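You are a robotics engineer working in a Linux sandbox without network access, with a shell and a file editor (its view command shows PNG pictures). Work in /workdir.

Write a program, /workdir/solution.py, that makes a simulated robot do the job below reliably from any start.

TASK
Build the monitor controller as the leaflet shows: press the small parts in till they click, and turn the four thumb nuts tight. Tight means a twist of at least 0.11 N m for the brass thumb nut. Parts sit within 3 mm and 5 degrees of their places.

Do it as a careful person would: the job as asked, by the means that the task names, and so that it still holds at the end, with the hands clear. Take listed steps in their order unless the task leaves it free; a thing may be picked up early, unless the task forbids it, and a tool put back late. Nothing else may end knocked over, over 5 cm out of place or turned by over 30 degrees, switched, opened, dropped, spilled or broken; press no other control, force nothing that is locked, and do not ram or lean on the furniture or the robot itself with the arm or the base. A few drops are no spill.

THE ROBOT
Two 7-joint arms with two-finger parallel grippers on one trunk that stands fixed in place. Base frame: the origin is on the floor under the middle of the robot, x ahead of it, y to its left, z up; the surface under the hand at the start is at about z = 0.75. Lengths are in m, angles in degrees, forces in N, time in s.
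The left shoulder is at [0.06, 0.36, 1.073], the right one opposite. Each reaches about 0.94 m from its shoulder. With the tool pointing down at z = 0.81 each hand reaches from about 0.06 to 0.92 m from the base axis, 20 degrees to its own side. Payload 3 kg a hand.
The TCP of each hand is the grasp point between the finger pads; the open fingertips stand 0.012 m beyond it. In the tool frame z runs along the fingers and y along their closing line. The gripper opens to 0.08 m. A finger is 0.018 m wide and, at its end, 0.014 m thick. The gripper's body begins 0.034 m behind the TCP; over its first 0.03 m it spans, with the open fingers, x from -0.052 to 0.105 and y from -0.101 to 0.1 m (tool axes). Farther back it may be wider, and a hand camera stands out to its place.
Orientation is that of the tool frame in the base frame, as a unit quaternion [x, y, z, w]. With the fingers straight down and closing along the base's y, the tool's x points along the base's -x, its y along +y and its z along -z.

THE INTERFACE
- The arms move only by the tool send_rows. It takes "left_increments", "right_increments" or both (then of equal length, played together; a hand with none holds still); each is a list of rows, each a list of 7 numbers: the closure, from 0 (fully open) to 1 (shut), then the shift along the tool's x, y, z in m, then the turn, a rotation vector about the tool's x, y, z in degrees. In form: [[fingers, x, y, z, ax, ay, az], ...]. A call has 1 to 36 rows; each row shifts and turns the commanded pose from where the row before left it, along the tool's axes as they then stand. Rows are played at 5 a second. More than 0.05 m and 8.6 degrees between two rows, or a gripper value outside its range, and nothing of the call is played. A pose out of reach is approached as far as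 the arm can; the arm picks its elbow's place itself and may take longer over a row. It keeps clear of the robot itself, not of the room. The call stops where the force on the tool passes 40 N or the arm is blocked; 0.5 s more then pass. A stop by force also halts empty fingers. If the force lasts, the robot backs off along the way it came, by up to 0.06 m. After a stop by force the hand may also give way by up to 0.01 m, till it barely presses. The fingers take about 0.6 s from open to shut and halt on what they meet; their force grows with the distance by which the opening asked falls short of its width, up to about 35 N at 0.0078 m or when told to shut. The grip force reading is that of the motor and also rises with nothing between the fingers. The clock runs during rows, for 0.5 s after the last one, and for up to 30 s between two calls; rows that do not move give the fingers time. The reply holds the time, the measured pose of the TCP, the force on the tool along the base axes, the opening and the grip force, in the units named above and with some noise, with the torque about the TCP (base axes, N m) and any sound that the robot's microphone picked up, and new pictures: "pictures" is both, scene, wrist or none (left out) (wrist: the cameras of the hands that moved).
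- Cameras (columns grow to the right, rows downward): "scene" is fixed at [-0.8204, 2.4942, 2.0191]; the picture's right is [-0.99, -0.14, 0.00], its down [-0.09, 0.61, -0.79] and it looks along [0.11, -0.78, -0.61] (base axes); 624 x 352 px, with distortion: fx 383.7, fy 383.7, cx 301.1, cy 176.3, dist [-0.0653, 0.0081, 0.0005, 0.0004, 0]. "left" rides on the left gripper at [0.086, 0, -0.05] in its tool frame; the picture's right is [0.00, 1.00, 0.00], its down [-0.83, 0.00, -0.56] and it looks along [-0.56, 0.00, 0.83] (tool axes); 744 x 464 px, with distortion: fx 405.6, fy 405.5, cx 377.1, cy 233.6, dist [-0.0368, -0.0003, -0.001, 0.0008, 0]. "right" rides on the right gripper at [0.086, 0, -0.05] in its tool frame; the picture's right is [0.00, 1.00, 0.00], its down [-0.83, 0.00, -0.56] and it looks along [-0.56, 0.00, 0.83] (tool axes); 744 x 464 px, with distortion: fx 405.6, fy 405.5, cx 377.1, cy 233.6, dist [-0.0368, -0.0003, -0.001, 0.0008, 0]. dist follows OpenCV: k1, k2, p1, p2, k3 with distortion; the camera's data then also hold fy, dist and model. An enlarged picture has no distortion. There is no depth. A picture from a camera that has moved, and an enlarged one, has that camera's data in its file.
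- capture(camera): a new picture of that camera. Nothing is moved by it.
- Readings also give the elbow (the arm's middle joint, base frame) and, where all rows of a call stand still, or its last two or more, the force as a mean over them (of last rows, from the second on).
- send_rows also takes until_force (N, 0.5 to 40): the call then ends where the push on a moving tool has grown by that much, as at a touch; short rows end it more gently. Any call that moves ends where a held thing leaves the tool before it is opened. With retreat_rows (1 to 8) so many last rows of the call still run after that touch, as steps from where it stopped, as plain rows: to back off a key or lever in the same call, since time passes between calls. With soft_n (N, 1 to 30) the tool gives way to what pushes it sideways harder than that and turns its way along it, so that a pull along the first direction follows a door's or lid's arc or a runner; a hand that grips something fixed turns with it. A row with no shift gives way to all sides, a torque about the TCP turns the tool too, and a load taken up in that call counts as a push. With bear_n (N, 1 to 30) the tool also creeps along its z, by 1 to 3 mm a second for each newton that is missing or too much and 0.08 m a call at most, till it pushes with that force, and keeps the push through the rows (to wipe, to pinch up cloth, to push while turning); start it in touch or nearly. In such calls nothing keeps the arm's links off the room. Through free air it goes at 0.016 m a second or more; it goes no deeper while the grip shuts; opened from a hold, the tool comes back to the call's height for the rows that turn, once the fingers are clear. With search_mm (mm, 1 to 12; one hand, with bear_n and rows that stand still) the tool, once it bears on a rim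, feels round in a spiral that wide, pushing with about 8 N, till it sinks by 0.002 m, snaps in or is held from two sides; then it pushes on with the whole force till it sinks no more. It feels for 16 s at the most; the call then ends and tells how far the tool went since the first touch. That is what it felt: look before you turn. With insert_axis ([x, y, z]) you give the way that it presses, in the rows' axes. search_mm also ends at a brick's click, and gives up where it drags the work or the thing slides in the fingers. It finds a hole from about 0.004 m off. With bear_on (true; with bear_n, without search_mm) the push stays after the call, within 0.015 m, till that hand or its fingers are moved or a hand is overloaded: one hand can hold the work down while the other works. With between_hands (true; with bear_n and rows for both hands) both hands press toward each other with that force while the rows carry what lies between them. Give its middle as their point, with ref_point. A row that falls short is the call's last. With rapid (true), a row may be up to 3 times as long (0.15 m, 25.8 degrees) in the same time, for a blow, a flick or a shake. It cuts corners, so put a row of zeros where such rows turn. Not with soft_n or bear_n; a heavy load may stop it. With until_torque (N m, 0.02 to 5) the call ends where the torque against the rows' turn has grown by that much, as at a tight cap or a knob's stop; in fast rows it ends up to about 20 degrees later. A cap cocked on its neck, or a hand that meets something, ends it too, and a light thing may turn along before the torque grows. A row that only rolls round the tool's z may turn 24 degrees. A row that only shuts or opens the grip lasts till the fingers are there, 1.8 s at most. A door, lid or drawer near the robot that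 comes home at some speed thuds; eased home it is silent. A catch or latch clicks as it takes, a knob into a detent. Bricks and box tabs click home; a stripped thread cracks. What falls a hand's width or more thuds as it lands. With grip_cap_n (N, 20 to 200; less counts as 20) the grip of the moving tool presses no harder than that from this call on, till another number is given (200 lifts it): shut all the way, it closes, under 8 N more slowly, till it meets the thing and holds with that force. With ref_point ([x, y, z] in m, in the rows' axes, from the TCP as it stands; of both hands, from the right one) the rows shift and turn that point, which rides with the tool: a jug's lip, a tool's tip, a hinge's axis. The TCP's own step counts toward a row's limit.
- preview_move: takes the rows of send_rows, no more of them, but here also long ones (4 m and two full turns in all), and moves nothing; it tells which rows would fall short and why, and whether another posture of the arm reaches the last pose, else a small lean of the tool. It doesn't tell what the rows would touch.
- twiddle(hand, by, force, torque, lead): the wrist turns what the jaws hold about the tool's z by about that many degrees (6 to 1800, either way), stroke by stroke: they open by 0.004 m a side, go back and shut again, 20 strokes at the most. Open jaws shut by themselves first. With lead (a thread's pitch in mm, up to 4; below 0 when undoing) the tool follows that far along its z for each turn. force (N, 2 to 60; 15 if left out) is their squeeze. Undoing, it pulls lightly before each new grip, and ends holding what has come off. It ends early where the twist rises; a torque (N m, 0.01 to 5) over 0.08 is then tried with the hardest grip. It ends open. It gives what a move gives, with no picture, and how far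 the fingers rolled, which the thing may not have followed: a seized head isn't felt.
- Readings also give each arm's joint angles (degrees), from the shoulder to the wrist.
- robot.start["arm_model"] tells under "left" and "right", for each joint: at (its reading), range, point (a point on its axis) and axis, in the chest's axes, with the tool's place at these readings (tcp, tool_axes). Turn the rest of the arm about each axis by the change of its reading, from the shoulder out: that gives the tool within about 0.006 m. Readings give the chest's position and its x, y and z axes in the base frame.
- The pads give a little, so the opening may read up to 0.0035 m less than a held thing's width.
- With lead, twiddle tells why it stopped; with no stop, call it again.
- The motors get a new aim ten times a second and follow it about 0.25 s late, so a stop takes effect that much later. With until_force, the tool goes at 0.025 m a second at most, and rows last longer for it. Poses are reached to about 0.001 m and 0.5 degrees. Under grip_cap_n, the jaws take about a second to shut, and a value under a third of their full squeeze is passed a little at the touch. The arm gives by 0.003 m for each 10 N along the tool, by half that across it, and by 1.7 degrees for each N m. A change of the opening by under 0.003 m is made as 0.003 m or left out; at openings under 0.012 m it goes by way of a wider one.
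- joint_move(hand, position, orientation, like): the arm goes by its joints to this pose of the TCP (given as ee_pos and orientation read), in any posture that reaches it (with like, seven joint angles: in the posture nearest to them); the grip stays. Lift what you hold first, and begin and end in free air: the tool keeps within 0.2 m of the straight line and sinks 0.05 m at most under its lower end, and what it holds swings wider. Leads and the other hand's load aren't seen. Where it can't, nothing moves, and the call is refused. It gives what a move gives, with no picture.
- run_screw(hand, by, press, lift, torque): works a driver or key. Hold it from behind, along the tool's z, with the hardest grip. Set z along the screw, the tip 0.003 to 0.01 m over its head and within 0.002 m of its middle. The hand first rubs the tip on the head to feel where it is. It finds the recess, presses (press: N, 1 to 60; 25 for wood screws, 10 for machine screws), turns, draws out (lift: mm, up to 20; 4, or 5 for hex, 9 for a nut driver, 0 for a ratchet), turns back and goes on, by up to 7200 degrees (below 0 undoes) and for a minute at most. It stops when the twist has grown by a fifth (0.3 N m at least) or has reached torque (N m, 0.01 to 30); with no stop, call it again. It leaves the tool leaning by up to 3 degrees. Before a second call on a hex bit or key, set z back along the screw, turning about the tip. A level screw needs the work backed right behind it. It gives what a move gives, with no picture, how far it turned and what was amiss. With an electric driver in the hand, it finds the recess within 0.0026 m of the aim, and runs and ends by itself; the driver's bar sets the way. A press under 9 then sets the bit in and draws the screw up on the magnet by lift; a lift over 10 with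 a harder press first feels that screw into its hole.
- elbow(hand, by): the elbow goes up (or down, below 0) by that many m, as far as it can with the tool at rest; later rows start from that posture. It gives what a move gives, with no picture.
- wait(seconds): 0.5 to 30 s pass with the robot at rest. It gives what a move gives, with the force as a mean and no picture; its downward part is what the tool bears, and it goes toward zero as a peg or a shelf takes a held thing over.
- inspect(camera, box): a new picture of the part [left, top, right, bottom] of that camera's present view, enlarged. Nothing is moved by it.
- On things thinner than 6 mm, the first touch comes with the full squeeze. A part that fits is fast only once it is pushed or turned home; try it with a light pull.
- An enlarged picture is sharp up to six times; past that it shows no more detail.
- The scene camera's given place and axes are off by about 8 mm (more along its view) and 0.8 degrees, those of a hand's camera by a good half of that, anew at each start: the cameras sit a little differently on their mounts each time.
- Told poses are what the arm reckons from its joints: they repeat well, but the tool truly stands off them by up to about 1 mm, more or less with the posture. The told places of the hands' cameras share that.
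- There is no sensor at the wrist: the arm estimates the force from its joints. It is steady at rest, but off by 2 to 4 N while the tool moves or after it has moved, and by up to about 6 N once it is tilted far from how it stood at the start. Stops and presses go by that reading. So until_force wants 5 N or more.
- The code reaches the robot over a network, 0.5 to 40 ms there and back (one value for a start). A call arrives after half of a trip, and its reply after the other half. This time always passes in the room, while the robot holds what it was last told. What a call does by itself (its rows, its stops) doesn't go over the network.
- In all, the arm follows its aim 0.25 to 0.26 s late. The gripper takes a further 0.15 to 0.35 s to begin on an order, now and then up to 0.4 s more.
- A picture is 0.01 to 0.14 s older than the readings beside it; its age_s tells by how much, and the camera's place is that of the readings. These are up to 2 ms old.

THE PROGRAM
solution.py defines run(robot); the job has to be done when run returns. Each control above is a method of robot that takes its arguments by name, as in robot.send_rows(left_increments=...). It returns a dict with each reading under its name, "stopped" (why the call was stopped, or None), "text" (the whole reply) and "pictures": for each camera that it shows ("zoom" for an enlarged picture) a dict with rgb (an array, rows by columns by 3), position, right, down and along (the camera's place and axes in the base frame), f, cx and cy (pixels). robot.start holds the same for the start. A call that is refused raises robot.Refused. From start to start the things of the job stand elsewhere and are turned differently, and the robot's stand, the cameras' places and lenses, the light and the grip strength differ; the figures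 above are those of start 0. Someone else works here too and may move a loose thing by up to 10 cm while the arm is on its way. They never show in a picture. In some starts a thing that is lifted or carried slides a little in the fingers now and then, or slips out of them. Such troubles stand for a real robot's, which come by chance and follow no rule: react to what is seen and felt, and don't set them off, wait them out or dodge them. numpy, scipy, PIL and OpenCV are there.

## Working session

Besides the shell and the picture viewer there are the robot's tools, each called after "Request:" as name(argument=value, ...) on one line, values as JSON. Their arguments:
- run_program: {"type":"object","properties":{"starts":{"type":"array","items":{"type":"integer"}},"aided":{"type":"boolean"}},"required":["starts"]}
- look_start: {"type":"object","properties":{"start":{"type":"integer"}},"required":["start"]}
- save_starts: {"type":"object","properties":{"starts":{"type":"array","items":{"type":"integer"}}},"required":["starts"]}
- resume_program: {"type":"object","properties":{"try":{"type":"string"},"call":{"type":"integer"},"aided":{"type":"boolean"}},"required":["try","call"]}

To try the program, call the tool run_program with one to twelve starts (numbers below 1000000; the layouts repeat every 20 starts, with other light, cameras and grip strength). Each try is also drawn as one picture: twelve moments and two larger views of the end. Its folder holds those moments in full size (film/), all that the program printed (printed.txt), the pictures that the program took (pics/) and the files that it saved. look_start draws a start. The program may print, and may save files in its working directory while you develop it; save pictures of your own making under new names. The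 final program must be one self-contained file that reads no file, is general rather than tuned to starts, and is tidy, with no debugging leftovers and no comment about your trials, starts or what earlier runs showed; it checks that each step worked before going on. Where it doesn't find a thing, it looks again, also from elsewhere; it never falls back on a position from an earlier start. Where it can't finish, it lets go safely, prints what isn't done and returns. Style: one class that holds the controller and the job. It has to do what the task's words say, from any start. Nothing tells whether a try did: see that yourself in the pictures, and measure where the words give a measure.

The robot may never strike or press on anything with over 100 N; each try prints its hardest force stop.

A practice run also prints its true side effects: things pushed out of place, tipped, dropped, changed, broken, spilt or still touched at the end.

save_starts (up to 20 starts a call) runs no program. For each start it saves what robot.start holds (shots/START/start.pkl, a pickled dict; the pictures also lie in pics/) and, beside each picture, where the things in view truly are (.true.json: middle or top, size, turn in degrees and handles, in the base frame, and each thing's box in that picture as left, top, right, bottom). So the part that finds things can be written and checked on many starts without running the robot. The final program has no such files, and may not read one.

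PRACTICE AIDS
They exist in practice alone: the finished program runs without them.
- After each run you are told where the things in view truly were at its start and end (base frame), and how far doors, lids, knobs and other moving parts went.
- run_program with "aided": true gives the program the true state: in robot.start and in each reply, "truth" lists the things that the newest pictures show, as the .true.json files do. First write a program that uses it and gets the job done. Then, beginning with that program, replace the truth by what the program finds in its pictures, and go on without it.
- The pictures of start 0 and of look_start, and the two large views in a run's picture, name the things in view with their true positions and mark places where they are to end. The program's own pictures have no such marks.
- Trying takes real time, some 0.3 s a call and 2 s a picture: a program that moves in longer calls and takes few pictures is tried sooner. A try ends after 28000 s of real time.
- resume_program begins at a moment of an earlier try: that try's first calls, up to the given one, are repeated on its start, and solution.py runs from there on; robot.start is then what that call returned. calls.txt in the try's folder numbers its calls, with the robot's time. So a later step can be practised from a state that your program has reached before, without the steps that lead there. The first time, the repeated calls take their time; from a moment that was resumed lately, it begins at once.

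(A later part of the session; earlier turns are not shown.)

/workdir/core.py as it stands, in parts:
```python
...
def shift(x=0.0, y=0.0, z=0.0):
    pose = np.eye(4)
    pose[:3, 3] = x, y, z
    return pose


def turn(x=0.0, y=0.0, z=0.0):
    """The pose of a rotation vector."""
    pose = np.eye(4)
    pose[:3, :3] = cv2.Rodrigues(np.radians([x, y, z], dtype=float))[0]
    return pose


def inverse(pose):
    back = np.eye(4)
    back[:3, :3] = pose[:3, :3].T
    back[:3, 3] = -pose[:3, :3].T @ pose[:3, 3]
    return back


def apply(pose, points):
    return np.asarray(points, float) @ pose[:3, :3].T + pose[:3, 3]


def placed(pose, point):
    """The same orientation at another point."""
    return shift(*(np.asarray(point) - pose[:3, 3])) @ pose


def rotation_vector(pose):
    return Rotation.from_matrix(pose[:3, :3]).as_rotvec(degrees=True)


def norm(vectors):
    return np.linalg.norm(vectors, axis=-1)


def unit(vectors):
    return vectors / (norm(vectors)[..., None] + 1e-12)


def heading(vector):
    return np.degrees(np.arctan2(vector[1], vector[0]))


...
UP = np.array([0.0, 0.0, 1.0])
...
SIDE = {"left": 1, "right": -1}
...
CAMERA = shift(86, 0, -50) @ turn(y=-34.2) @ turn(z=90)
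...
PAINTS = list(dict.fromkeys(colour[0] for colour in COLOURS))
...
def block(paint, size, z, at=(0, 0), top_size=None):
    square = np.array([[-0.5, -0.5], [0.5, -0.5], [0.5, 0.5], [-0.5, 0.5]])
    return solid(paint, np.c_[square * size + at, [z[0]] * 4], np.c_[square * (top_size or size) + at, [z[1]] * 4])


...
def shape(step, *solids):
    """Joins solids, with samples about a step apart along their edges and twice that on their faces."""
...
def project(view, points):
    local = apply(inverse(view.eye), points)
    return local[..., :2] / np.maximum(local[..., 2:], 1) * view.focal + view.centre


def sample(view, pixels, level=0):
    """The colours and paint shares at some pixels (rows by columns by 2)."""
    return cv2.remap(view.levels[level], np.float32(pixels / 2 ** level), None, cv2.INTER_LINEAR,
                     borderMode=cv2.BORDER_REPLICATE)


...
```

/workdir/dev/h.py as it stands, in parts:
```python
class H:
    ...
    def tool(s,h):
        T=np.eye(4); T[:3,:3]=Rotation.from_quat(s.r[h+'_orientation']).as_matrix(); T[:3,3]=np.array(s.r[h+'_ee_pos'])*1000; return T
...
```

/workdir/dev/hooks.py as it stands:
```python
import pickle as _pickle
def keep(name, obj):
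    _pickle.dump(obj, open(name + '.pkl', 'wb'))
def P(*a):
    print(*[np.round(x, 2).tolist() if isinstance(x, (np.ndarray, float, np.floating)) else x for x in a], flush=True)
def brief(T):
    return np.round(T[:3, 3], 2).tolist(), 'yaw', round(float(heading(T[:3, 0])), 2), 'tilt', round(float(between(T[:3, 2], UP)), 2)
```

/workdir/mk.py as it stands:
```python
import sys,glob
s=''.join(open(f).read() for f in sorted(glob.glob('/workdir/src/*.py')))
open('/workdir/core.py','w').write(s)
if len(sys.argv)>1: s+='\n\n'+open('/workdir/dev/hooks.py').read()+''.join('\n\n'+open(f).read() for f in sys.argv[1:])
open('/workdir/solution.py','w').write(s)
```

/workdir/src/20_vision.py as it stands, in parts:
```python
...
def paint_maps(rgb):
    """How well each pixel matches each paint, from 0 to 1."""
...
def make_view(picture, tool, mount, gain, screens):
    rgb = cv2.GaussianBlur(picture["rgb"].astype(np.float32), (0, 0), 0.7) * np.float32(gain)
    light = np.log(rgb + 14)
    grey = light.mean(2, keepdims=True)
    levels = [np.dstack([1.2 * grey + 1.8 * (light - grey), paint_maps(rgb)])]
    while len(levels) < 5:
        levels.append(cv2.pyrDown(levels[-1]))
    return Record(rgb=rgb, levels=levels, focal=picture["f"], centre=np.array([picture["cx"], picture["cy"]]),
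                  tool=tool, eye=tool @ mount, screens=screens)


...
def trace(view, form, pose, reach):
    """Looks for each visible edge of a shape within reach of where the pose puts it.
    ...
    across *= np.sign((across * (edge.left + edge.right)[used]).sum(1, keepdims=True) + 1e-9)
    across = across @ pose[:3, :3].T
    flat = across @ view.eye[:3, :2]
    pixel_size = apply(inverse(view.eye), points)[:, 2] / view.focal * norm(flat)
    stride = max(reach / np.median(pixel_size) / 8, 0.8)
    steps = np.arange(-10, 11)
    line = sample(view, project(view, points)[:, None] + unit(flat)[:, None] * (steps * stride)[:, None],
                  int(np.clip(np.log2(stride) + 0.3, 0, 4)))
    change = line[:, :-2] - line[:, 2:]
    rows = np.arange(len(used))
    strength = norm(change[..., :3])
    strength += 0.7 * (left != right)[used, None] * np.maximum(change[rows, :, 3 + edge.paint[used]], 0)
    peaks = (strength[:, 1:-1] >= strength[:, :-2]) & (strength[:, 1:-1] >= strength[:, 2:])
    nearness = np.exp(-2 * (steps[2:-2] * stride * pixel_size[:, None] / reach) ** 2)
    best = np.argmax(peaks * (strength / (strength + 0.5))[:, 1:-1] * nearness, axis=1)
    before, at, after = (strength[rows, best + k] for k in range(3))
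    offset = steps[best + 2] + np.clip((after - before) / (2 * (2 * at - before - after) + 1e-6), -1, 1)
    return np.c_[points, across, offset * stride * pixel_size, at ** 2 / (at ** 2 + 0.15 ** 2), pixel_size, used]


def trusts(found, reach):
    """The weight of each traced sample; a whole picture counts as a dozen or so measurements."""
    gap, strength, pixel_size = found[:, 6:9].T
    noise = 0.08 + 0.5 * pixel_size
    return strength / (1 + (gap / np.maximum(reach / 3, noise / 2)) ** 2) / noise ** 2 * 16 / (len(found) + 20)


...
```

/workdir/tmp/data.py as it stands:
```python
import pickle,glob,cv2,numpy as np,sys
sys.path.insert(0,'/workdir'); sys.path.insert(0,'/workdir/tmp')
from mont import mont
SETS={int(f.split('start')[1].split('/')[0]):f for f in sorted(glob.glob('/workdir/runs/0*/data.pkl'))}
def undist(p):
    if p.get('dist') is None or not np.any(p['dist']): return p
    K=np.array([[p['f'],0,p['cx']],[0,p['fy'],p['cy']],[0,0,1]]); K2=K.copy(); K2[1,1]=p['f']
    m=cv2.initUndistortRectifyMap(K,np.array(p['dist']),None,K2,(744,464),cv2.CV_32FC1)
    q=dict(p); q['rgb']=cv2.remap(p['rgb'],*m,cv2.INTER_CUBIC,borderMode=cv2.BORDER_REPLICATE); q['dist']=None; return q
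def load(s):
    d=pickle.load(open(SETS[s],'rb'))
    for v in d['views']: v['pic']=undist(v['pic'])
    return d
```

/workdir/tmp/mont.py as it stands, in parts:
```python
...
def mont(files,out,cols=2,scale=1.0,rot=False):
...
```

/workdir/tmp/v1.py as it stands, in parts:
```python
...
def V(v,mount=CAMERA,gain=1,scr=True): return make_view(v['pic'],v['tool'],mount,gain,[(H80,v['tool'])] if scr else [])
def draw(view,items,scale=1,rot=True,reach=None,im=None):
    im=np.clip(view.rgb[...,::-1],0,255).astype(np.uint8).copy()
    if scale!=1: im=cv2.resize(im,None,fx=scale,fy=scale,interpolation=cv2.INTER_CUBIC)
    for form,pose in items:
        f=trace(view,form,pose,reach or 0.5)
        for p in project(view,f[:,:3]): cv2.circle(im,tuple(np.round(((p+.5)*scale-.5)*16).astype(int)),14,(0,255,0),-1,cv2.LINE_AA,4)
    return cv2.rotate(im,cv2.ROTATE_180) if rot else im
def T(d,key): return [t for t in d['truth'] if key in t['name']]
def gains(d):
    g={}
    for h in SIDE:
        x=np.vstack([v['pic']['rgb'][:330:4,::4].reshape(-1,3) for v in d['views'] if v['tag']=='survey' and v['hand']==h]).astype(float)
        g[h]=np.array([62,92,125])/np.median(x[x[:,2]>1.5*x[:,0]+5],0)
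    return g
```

View /workdir/tmp/m.png

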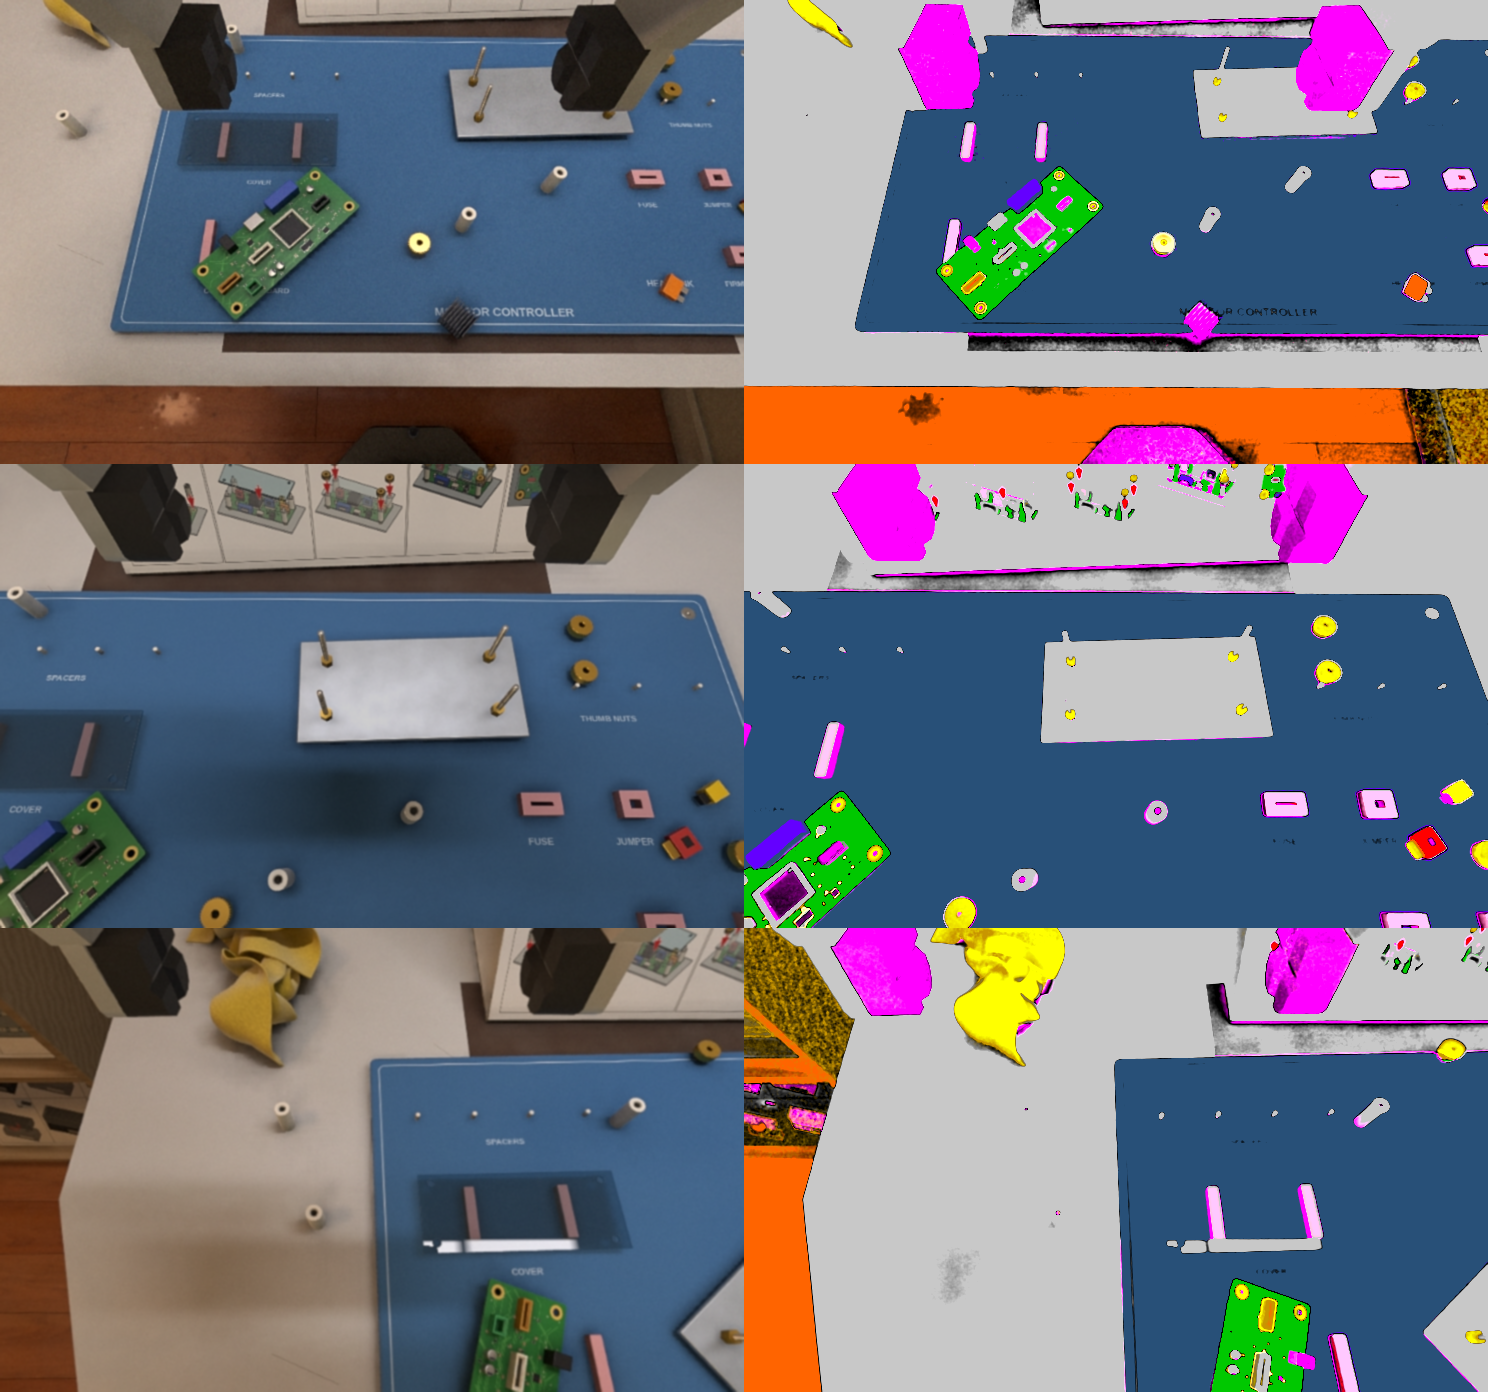

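```bash
cd /workdir && python3 - <<'E'
s=open('src/20_vision.py').read()
a=s.index("    light = np.log(rgb + 14)"); b=s.index("    while len(levels)")
s=s[:a]+"    levels = [np.dstack([rgb, paint_maps(rgb)])]\n"+s[b:]
a=s.index("    change = line[:, :-2]"); b=s.index("    before, at, after")
s=s[:a]+'''    rows = np.arange(len(used))
    colour, paint = line[..., :3], line[rows, :, 3 + edge.paint[used]]
    change = colour[:, 2:] - colour[:, :-2]
    change = norm(2 * change - change.mean(2, keepdims=True))
    strength = change[:, 1:-1] / ((colour[:, 4:] + colour[:, :-4]).mean(2) / 2 + 25)
    strength = strength ** 2 / (strength ** 2 + 0.2 ** 2)
    strength *= np.where((left != right)[used, None], 0.3 + 0.7 * np.maximum(paint[:, :-4] - paint[:, 4:], 0), 0.7)
    strength *= (change[:, 1:-1] >= change[:, :-2]) & (change[:, 1:-1] >= change[:, 2:])
    best = np.argmax(strength * np.exp(-(steps[2:-2] * stride * pixel_size[:, None] / reach) ** 2), axis=1)
'''+s[b:]
s=s.replace("(strength[rows, best + k] for k in range(3))","(change[rows, best + k] for k in range(3))").replace("at ** 2 / (at ** 2 + 0.15 ** 2), pixel_size","strength[rows, best], pixel_size")
open('src/20_vision.py','w').write(s)
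E
python3 mk.py; cd tmp; cat >> v1.py <<'E'
def pads(w,a=8.8,b=8.4,xt=7.4,zt=11.0):
    out=[]
    for s in (1,-1):
        p=block('black',(17.5,6),(-6,8),(0,s*(w/2+5.5)))
        p.planes[:,3]-=5
        o=np.array([0,s,0.]); X=np.array([1.,0,0]); Z=UP
        p.edges=[(np.array([8.75,s*(w/2+a),-5]),np.array([8.75,s*(w/2+b),7]),X,unit(o-X),False),
                 (np.array([xt,s*(w/2+2.5),zt]),np.array([xt,s*(w/2+7.5),zt]),X,Z,False)]
        out.append(p)
    return shape(0.5,*out)
E
cat > a.py <<'E'
from v1 import *
ims=[]
for h in SIDE:
    Z=[pickle.load(open(f,'rb')) for f in sorted(glob.glob(f'../runs/025_start7/z*_{h}*.pkl'))]
    for z in Z: z['tool']=np.eye(4)
    M=CAMERA.copy()
    for reach in (10,8,6,4,3,2,1,.6,.4,.3,.3):
        A=np.diag(1/np.r_[5,5,5,.005,.005,.005]**2); b=np.zeros(6)
        for z in Z:
            v=V(z,M,1,False); f=trace(v,pads(z['width']*1000),np.eye(4),reach); L=np.c_[f[:,3:6],np.cross(f[:,:3]-[8,0,5],f[:,3:6])]; W=L.T*trusts(f,reach)/(1+reach/.6)**2
            A+=W@L; b+=W@f[:,6]
        s=np.linalg.solve(A,b); M=inverse(shift(*(s[:3]+[8,0,5]))@turn(*np.degrees(s[3:]))@shift(-8,0,-5))@M
    print(h,np.round(M[:3,3]-CAMERA[:3,3],2),np.round(rotation_vector(M@inverse(CAMERA)),2))
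    for z in Z:
        v=V(z,M,1,False); F=pads(z['width']*1000); f=trace(v,F,np.eye(4),.5); i=f[:,9].astype(int)
        g=np.digitize(i,[12,24,34,46,58]); print(z['width'],[(k,round(float(np.median(f[g==k,6])),2)) for k in range(8) if (g==k).any()])
        ims.append(draw(v,[(F,np.eye(4))]))
mont(ims,'m.png',4,.5)
E
python3 a.py
```

```text
left [ 0.02 -0.05  4.83] [ 0.13 -0.25  0.09]
0.0801 [(3, -0.11), (4, 0.04), (5, 0.01)]
0.0801 [(0, -0.05), (1, 0.07), (2, 0.0)]
0.0304 [(0, 0.49), (1, 0.04), (2, -0.04), (3, 0.17), (4, 0.39), (5, 0.04)]
0.0 [(0, -0.29), (1, -0.08), (2, -0.05), (3, -0.09), (4, -0.41), (5, 0.07)]
right [ 1.54  4.15 -4.52] [-0.13 -0.26  0.13]
0.0801 [(3, -0.11), (4, 0.07), (5, 0.01)]
0.0801 [(0, -0.08), (1, 0.06), (2, -0.01)]
0.0304 [(0, 0.34), (1, 0.52), (2, 0.03), (3, 0.27), (4, 0.48), (5, -0.06)]
0.0 [(0, -0.41), (1, -0.27), (2, 0.05), (3, -0.35), (4, -0.36), (5, -0.04)]
```

```bash
cd /workdir/tmp && ls ../runs/006_start7/*.pkl | xargs -n1 basename | tr '\n' ' '; sed -i 's/def pads(w,a=8.8,b=8.4/def pads(w,a=9.4,b=9.1/' v1.py; cat >> v1.py <<'E'
MATS=shape(10,block('mat',(320,640),(-7,0)))
PAD=pads(80.1)
def calib(views,mount,kit,verbose=False):
    moved=np.zeros(12); K=np.diag(1/np.r_[5,5,5,np.radians([.6,.6,.6]),30,30,1,np.radians([.05,.05,3])]**2)
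    for reach in (12,10,8,6,4,3,2,1.5,1,.7,.5,.5):
        A=K.copy(); b=-K@moved; res=[]
        for v in views:
            v.eye=v.tool@mount; scr=v.screens
            for form,pose,r,own in ((PAD,v.tool,reach,0),(MATS,kit,2*reach+1,1)):
                v.screens=scr if own else []
                f=trace(v,form,pose,r); n=f[:,3:6]@v.tool[:3,:3]; p=apply(inverse(v.tool),f[:,:3])
                L=np.c_[-n,-np.cross(p-CAMERA[:3,3],n),own*f[:,3:6],own*np.cross(f[:,:3]-kit[:3,3],f[:,3:6])]
                W=L.T*trusts(f,r)/(1+reach/.6)**2; A+=W@L; b+=W@f[:,6]
                res.append(round(float(np.median(abs(f[:,6]))),2))
            v.screens=scr
        s=np.linalg.solve(A,b); moved+=s
        mount=shift(*(CAMERA[:3,3]+s[:3]))@turn(*np.degrees(s[3:6]))@shift(*-CAMERA[:3,3])@mount
        kit=placed(turn(*np.degrees(s[9:]))@kit,kit[:3,3]+s[6:9])
    for v in views: v.eye=v.tool@mount
    return mount,kit,res
E
cat > a.py <<'E'
from v1 import *
out={}
for s in SETS:
    d=load(s); g=gains(d); k=T(d,'kit')[0]; true=shift(k['centre'][0]*1000,k['centre'][1]*1000,757)@turn(z=k['yaw']+90)
    for h in SIDE:
        vs=[V(v,gain=g[h]) for v in d['views'] if v['tag']=='survey' and v['hand']==h]
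        M,kit,res=calib(vs,CAMERA,true@shift(4,-4,0))
        print(s,h[0],np.round(M[:3,3]-CAMERA[:3,3],1),np.round(rotation_vector(M@inverse(CAMERA)),2),np.round(kit[:3,3]-true[:3,3],1),round(heading(kit[:3,0])-k['yaw']-90,2),res)
        out[s,h]=(M,kit,g[h])
pickle.dump(out,open('cal.pkl','wb'))
E
python3 a.py
```

```text
base0.pkl base0_s.pkl base0_z.pkl base1.pkl base1_s.pkl base1_z.pkl base2.pkl base2_s.pkl base2_z.pkl base3.pkl base3_s.pkl base3_z.pkl base4.pkl base4_s.pkl base4_z.pkl blue0.pkl blue1.pkl blue2.pkl blue3.pkl cover0.pkl cover1.pkl cover2.pkl fuse0.pkl fuse1.pkl fuse2.pkl fuse3.pkl heat0.pkl heat1.pkl heat2.pkl jumper0.pkl jumper1.pkl jumper2.pkl jumper3.pkl nut0.pkl nut1.pkl nut2.pkl nut3.pkl pcb0.pkl pcb0_0.pkl pcb0_1.pkl pcb0_2.pkl pcb1.pkl pcb1_0.pkl pcb1_1.pkl pcb1_2.pkl pcb2.pkl pcb2_0.pkl pcb2_1.pkl pcb2_2.pkl pcb3.pkl pcb3_0.pkl pcb3_1.pkl pcb3_2.pkl pcb4.pkl pcb4_0.pkl pcb4_1.pkl pcb4_2.pkl pcb5.pkl pcb5_0.pkl pcb5_1.pkl pcb5_2.pkl red0.pkl red1.pkl red2.pkl red3.pkl rtop.pkl spacer0.pkl spacer1.pkl spacer2.pkl 20 l [-0.6  0.5 -2.3] [ 0.33 -0.06 -0.  ] [ 0.9  0.4 -0.4] 0.04 [0.04, 0.26, 0.04, 0.12, 0.04, 0.3, 0.06, 0.18]
20 r [-4.8  0.4  5.6] [-0.39 -0.15  0.01] [ 0.4 -0.1 -0.4] -0.04 [0.05, 0.32, 0.05, 0.07, 0.05, 0.26, 0.05, 0.13]
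21 l [-2.5 -2.1 -0.6] [0.45 0.08 0.05] [ 1.3  0.4 -0.4] 0.19 [0.06, 0.29, 0.05, 0.11, 0.07, 0.41, 0.05, 0.07]
21 r [0.1 2.7 2. ] [-0.25  0.17 -0.16] [ 0.9  0.6 -0.4] -0.04 [0.04, 0.32, 0.05, 0.08, 0.04, 0.45, 0.04, 0.1]
22 l [ 2.8 -1.2 -1.8] [ 0.05 -0.09  0.42] [ 0.2  0.  -0.5] 0.08 [0.06, 0.22, 0.06, 0.13, 0.06, 0.29, 0.07, 0.21]
22 r [ 1.5  0.2 -1.5] [ 0.49 -0.27  0.32] [ 0.7 -1.1 -0.6] -0.04 [0.05, 0.2, 0.05, 0.09, 0.04, 0.3, 0.05, 0.17]
23 l [-1.9 -2.4  5.1] [-0.06 -0.39  0.32] [ 0.7  0.1 -0.7] 0.13 [0.04, 0.41, 0.04, 0.13, 0.04, 0.39, 0.04, 0.06]
23 r [-2.5 -3.6  0.7] [-0.26  0.38 -0.09] [ 0.5 -0.2 -0.4] -0.08 [0.04, 0.36, 0.04, 0.22, 0.03, 0.35, 0.04, 0.21]Traceback (most recent call last):
  File "/workdir/tmp/a.py", line 4, in <module>
    d=load(s); g=gains(d); k=T(d,'kit')[0]; true=shift(k['centre'][0]*1000,k['centre'][1]*1000,757)@turn(z=k['yaw']+90)
                             ~~~~~~~~~~^^^
IndexError: list index out of range
```

```bash
cd /workdir/tmp && cat > a.py <<'E'
from v1 import *
out={}; acc=[]
for s in SETS:
    d=load(s); g=gains(d); true=shift(*d['kit'])
    if s==38: true=shift(599,88,757)@turn(z=-1)
    for h in SIDE:
        vs=[V(v,gain=g[h]) for v in d['views'] if v['tag']=='survey' and v['hand']==h]
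        M,kit,res=calib(vs,CAMERA,true@shift(4,-4,0))
        if s>23: print(s,h[0],np.round(M[:3,3]-CAMERA[:3,3],1),np.round(rotation_vector(M@inverse(CAMERA)),2),np.round(kit[:3,3]-true[:3,3],1),round(heading(kit[:3,0]),2))
        out[s,h]=(M,kit,g[h]); acc.append(np.r_[M[:3,3]-CAMERA[:3,3],rotation_vector(M@inverse(CAMERA))])
        X,Y=np.meshgrid(np.arange(170,-170,-.5),np.arange(340,-340,-.5),indexing='ij')
        for v in vs:
            Pw=apply(kit,np.dstack([X,Y,X*0+8])); px=project(v,Pw); im=sample(v,px)[...,:3]
            ok=(px[...,0]>0)&(px[...,0]<743)&(px[...,1]>0)&(px[...,1]<330); im[~ok]=np.nan; out.setdefault('o',[]).append(im.astype(np.float16))
print(np.mean(acc,0).round(2),np.std(acc,0).round(2))
o=out.pop('o'); O=np.concatenate([np.nanmedian(np.array([x[i:i+40] for x in o],np.float32),0) for i in range(0,680,40)])
O=np.nan_to_num(O).clip(0,255).astype(np.uint8); cv2.imwrite('m.png',O[...,::-1]); cv2.imwrite('ortho.png',O[...,::-1])
pickle.dump(out,open('cal.pkl','wb'))
m=(paint_maps(O.astype(np.float32))[...,PAINTS.index('pink')]>.5).astype(np.uint8)
n,l,st,c=cv2.connectedComponentsWithStats(m)
for i in range(1,n):
    if st[i,4]>200: print('pink x',170-(st[i,1]-.5)/2,170-(st[i,1]+st[i,3]-.5)/2,'y',340-(st[i,0]-.5)/2,340-(st[i,0]+st[i,2]-.5)/2)
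E
python3 a.py 2>&1 | grep -v Warn
```

```text
  o=out.pop('o'); O=np.concatenate([np.nanmedian(np.array([x[i:i+40] for x in o],np.float32),0) for i in range(0,680,40)])
24 l [ 3.3 -0.2  3.5] [-0.24  0.15 -0.3 ] [ 0.6  0.2 -0.9] 0.09
24 r [ 9.8  0.  -2.6] [0.07 0.02 0.38] [ 0.8 -0.  -0.2] 0.06
26 l [ 1.4 -1.5 -4.3] [-0.38 -0.45  0.27] [ 1.3  0.4 -0.3] 0.11
26 r [-2.9  1.5 -0.5] [ 0.33 -0.33  0.2 ] [ 0.2 -0.4 -0.6] 0.07
28 l [-2.1  7.2 -1.3] [ 0.16 -0.22 -0.08] [ 1.2  0.7 -0.8] 0.14
28 r [-5.  -1.8  3.9] [ 0.29 -0.06 -0.09] [ 0.9  0.2 -0.1] -0.11
30 l [ 0.4 -0.1 -4.4] [0.31 0.39 0.36] [ 1.4 -0.  -0.4] 0.03
30 r [ 0.8 -0.5  3.3] [ 0.11 -0.47  0.09] [ 0.1 -0.4 -1.3] 0.03
36 l [3.4 1.5 3.5] [ 0.02  0.02 -0.26] [ 0.4 -0.5 -0.7] 0.08
36 r [-2.9 -4.2  4.2] [ 0.22 -0.53  0.15] [ 0.3  0.1 -0.5] -0.03
38 l [ 2.7 -0.3  6.4] [ 0.14 -0.12  0.22] [-0.2 -0.1 -1.3] -1.07
38 r [-2.9 -0.5  2.8] [ 0.08 -0.29 -0.25] [ 0.1 -1.1 -0.4] -1.16
[-0.1  -0.22  1.09  0.07 -0.11  0.08] [3.41 2.36 3.27 0.26 0.26 0.22]
pink x 36.75 -2.25 y 253.75 246.75
pink x 36.75 -1.75 y 183.75 176.75
pink x -11.75 -30.75 y -198.25 -220.25
pink x -13.25 -28.75 y -129.75 -159.25
pink x -65.75 -106.25 y 254.75 245.25
pink x -87.75 -104.75 y -194.75 -222.25
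pink x -87.75 -104.75 y -259.25 -289.75
```

View /workdir/tmp/m.png

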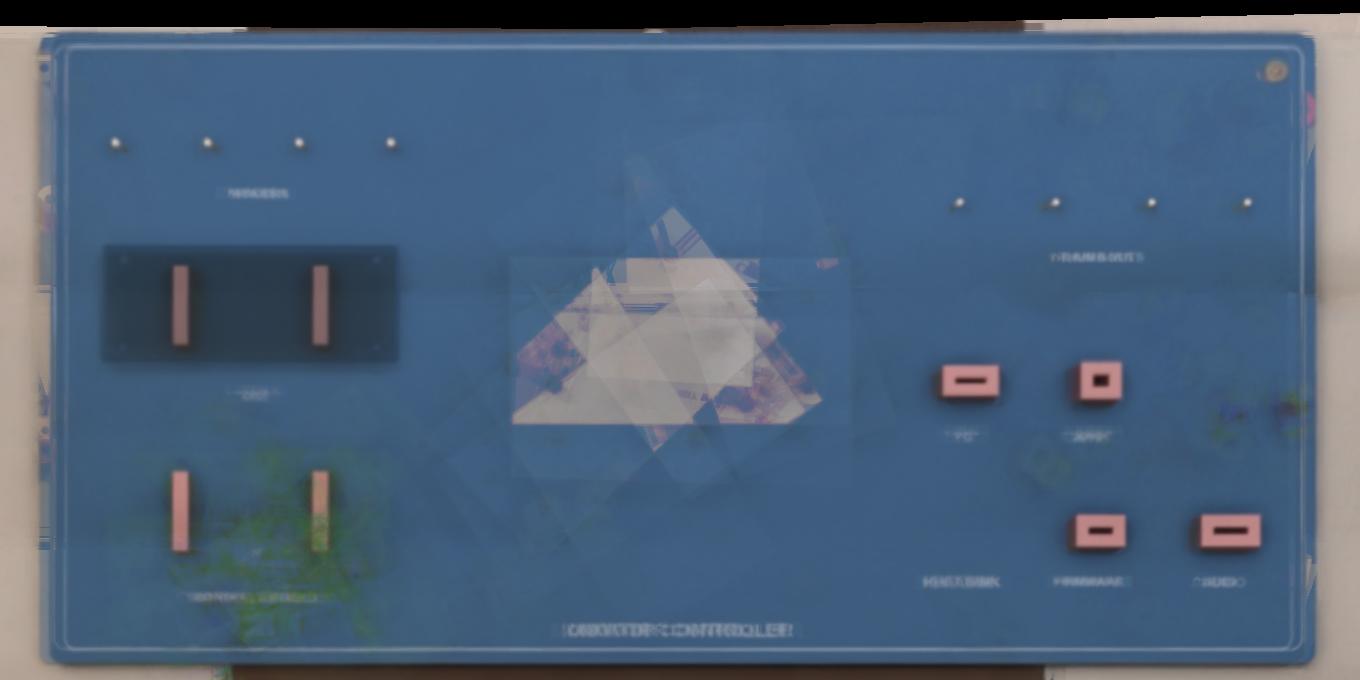

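```bash
cd /workdir && ls && ls src dev tmp && cat mk.py && cat src/00_head.py
```

```text
core.py
dev
mk.py
pics
runs
shots
solution.py
src
start0
tmp
dev:
collect.py
h.py
hooks.py
t1.py

src:
00_head.py
10_shapes.py
20_vision.py

tmp:
a.py
allT.pkl
cal.pkl
data.py
lib0.py
m.png
m2.png
mont.py
ortho.png
v0.py
v1.py
import sys,glob
s=''.join(open(f).read() for f in sorted(glob.glob('/workdir/src/*.py')))
open('/workdir/core.py','w').write(s)
if len(sys.argv)>1: s+='\n\n'+open('/workdir/dev/hooks.py').read()+''.join('\n\n'+open(f).read() for f in sys.argv[1:])
open('/workdir/solution.py','w').write(s)
"""Builds the monitor controller with two arms and their hand cameras.

Lengths are in mm, angles in degrees, forces in N. A pose is a 4 x 4 matrix, in the robot's
base frame unless its name says otherwise.
"""
from itertools import product
from types import SimpleNamespace as Record

import cv2
import numpy as np
from scipy.ndimage import median_filter
from scipy.optimize import least_squares
from scipy.spatial import ConvexHull
from scipy.spatial.transform import Rotation


def shift(x=0.0, y=0.0, z=0.0):
    pose = np.eye(4)
    pose[:3, 3] = x, y, z
    return pose


def turn(x=0.0, y=0.0, z=0.0):
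    """The pose of a rotation vector."""
    pose = np.eye(4)
    pose[:3, :3] = cv2.Rodrigues(np.radians([x, y, z], dtype=float))[0]
    return pose


def inverse(pose):
    back = np.eye(4)
    back[:3, :3] = pose[:3, :3].T
    back[:3, 3] = -pose[:3, :3].T @ pose[:3, 3]
    return back


def apply(pose, points):
    return np.asarray(points, float) @ pose[:3, :3].T + pose[:3, 3]


def placed(pose, point):
    """The same orientation at another point."""
    return shift(*(np.asarray(point) - pose[:3, 3])) @ pose


def rotation_vector(pose):
    return Rotation.from_matrix(pose[:3, :3]).as_rotvec(degrees=True)


def norm(vectors):
    return np.linalg.norm(vectors, axis=-1)


def unit(vectors):
    return vectors / (norm(vectors)[..., None] + 1e-12)


def heading(vector):
    return np.degrees(np.arctan2(vector[1], vector[0]))


def wrap(angle, period=360):
    return (angle + period / 2) % period - period / 2


def between(a, b):
    """The angle between two directions."""
    return np.degrees(np.arccos(np.clip(unit(np.asarray(a, float)) @ unit(np.asarray(b, float)), -1, 1)))


def swing(a, b):
    """The shortest turn that takes direction a to direction b."""
    return turn(*(unit(np.cross(a, b)) * between(a, b)))


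UP = np.array([0.0, 0.0, 1.0])
DOWN = turn(y=180)
TABLE = 750.0
MAT = TABLE + 7.0
TIP = 11.7
SIDE = {"left": 1, "right": -1}
OTHER = {"left": "right", "right": "left"}
CAMERA = shift(86, 0, -50) @ turn(y=-34.2) @ turn(z=90)
```

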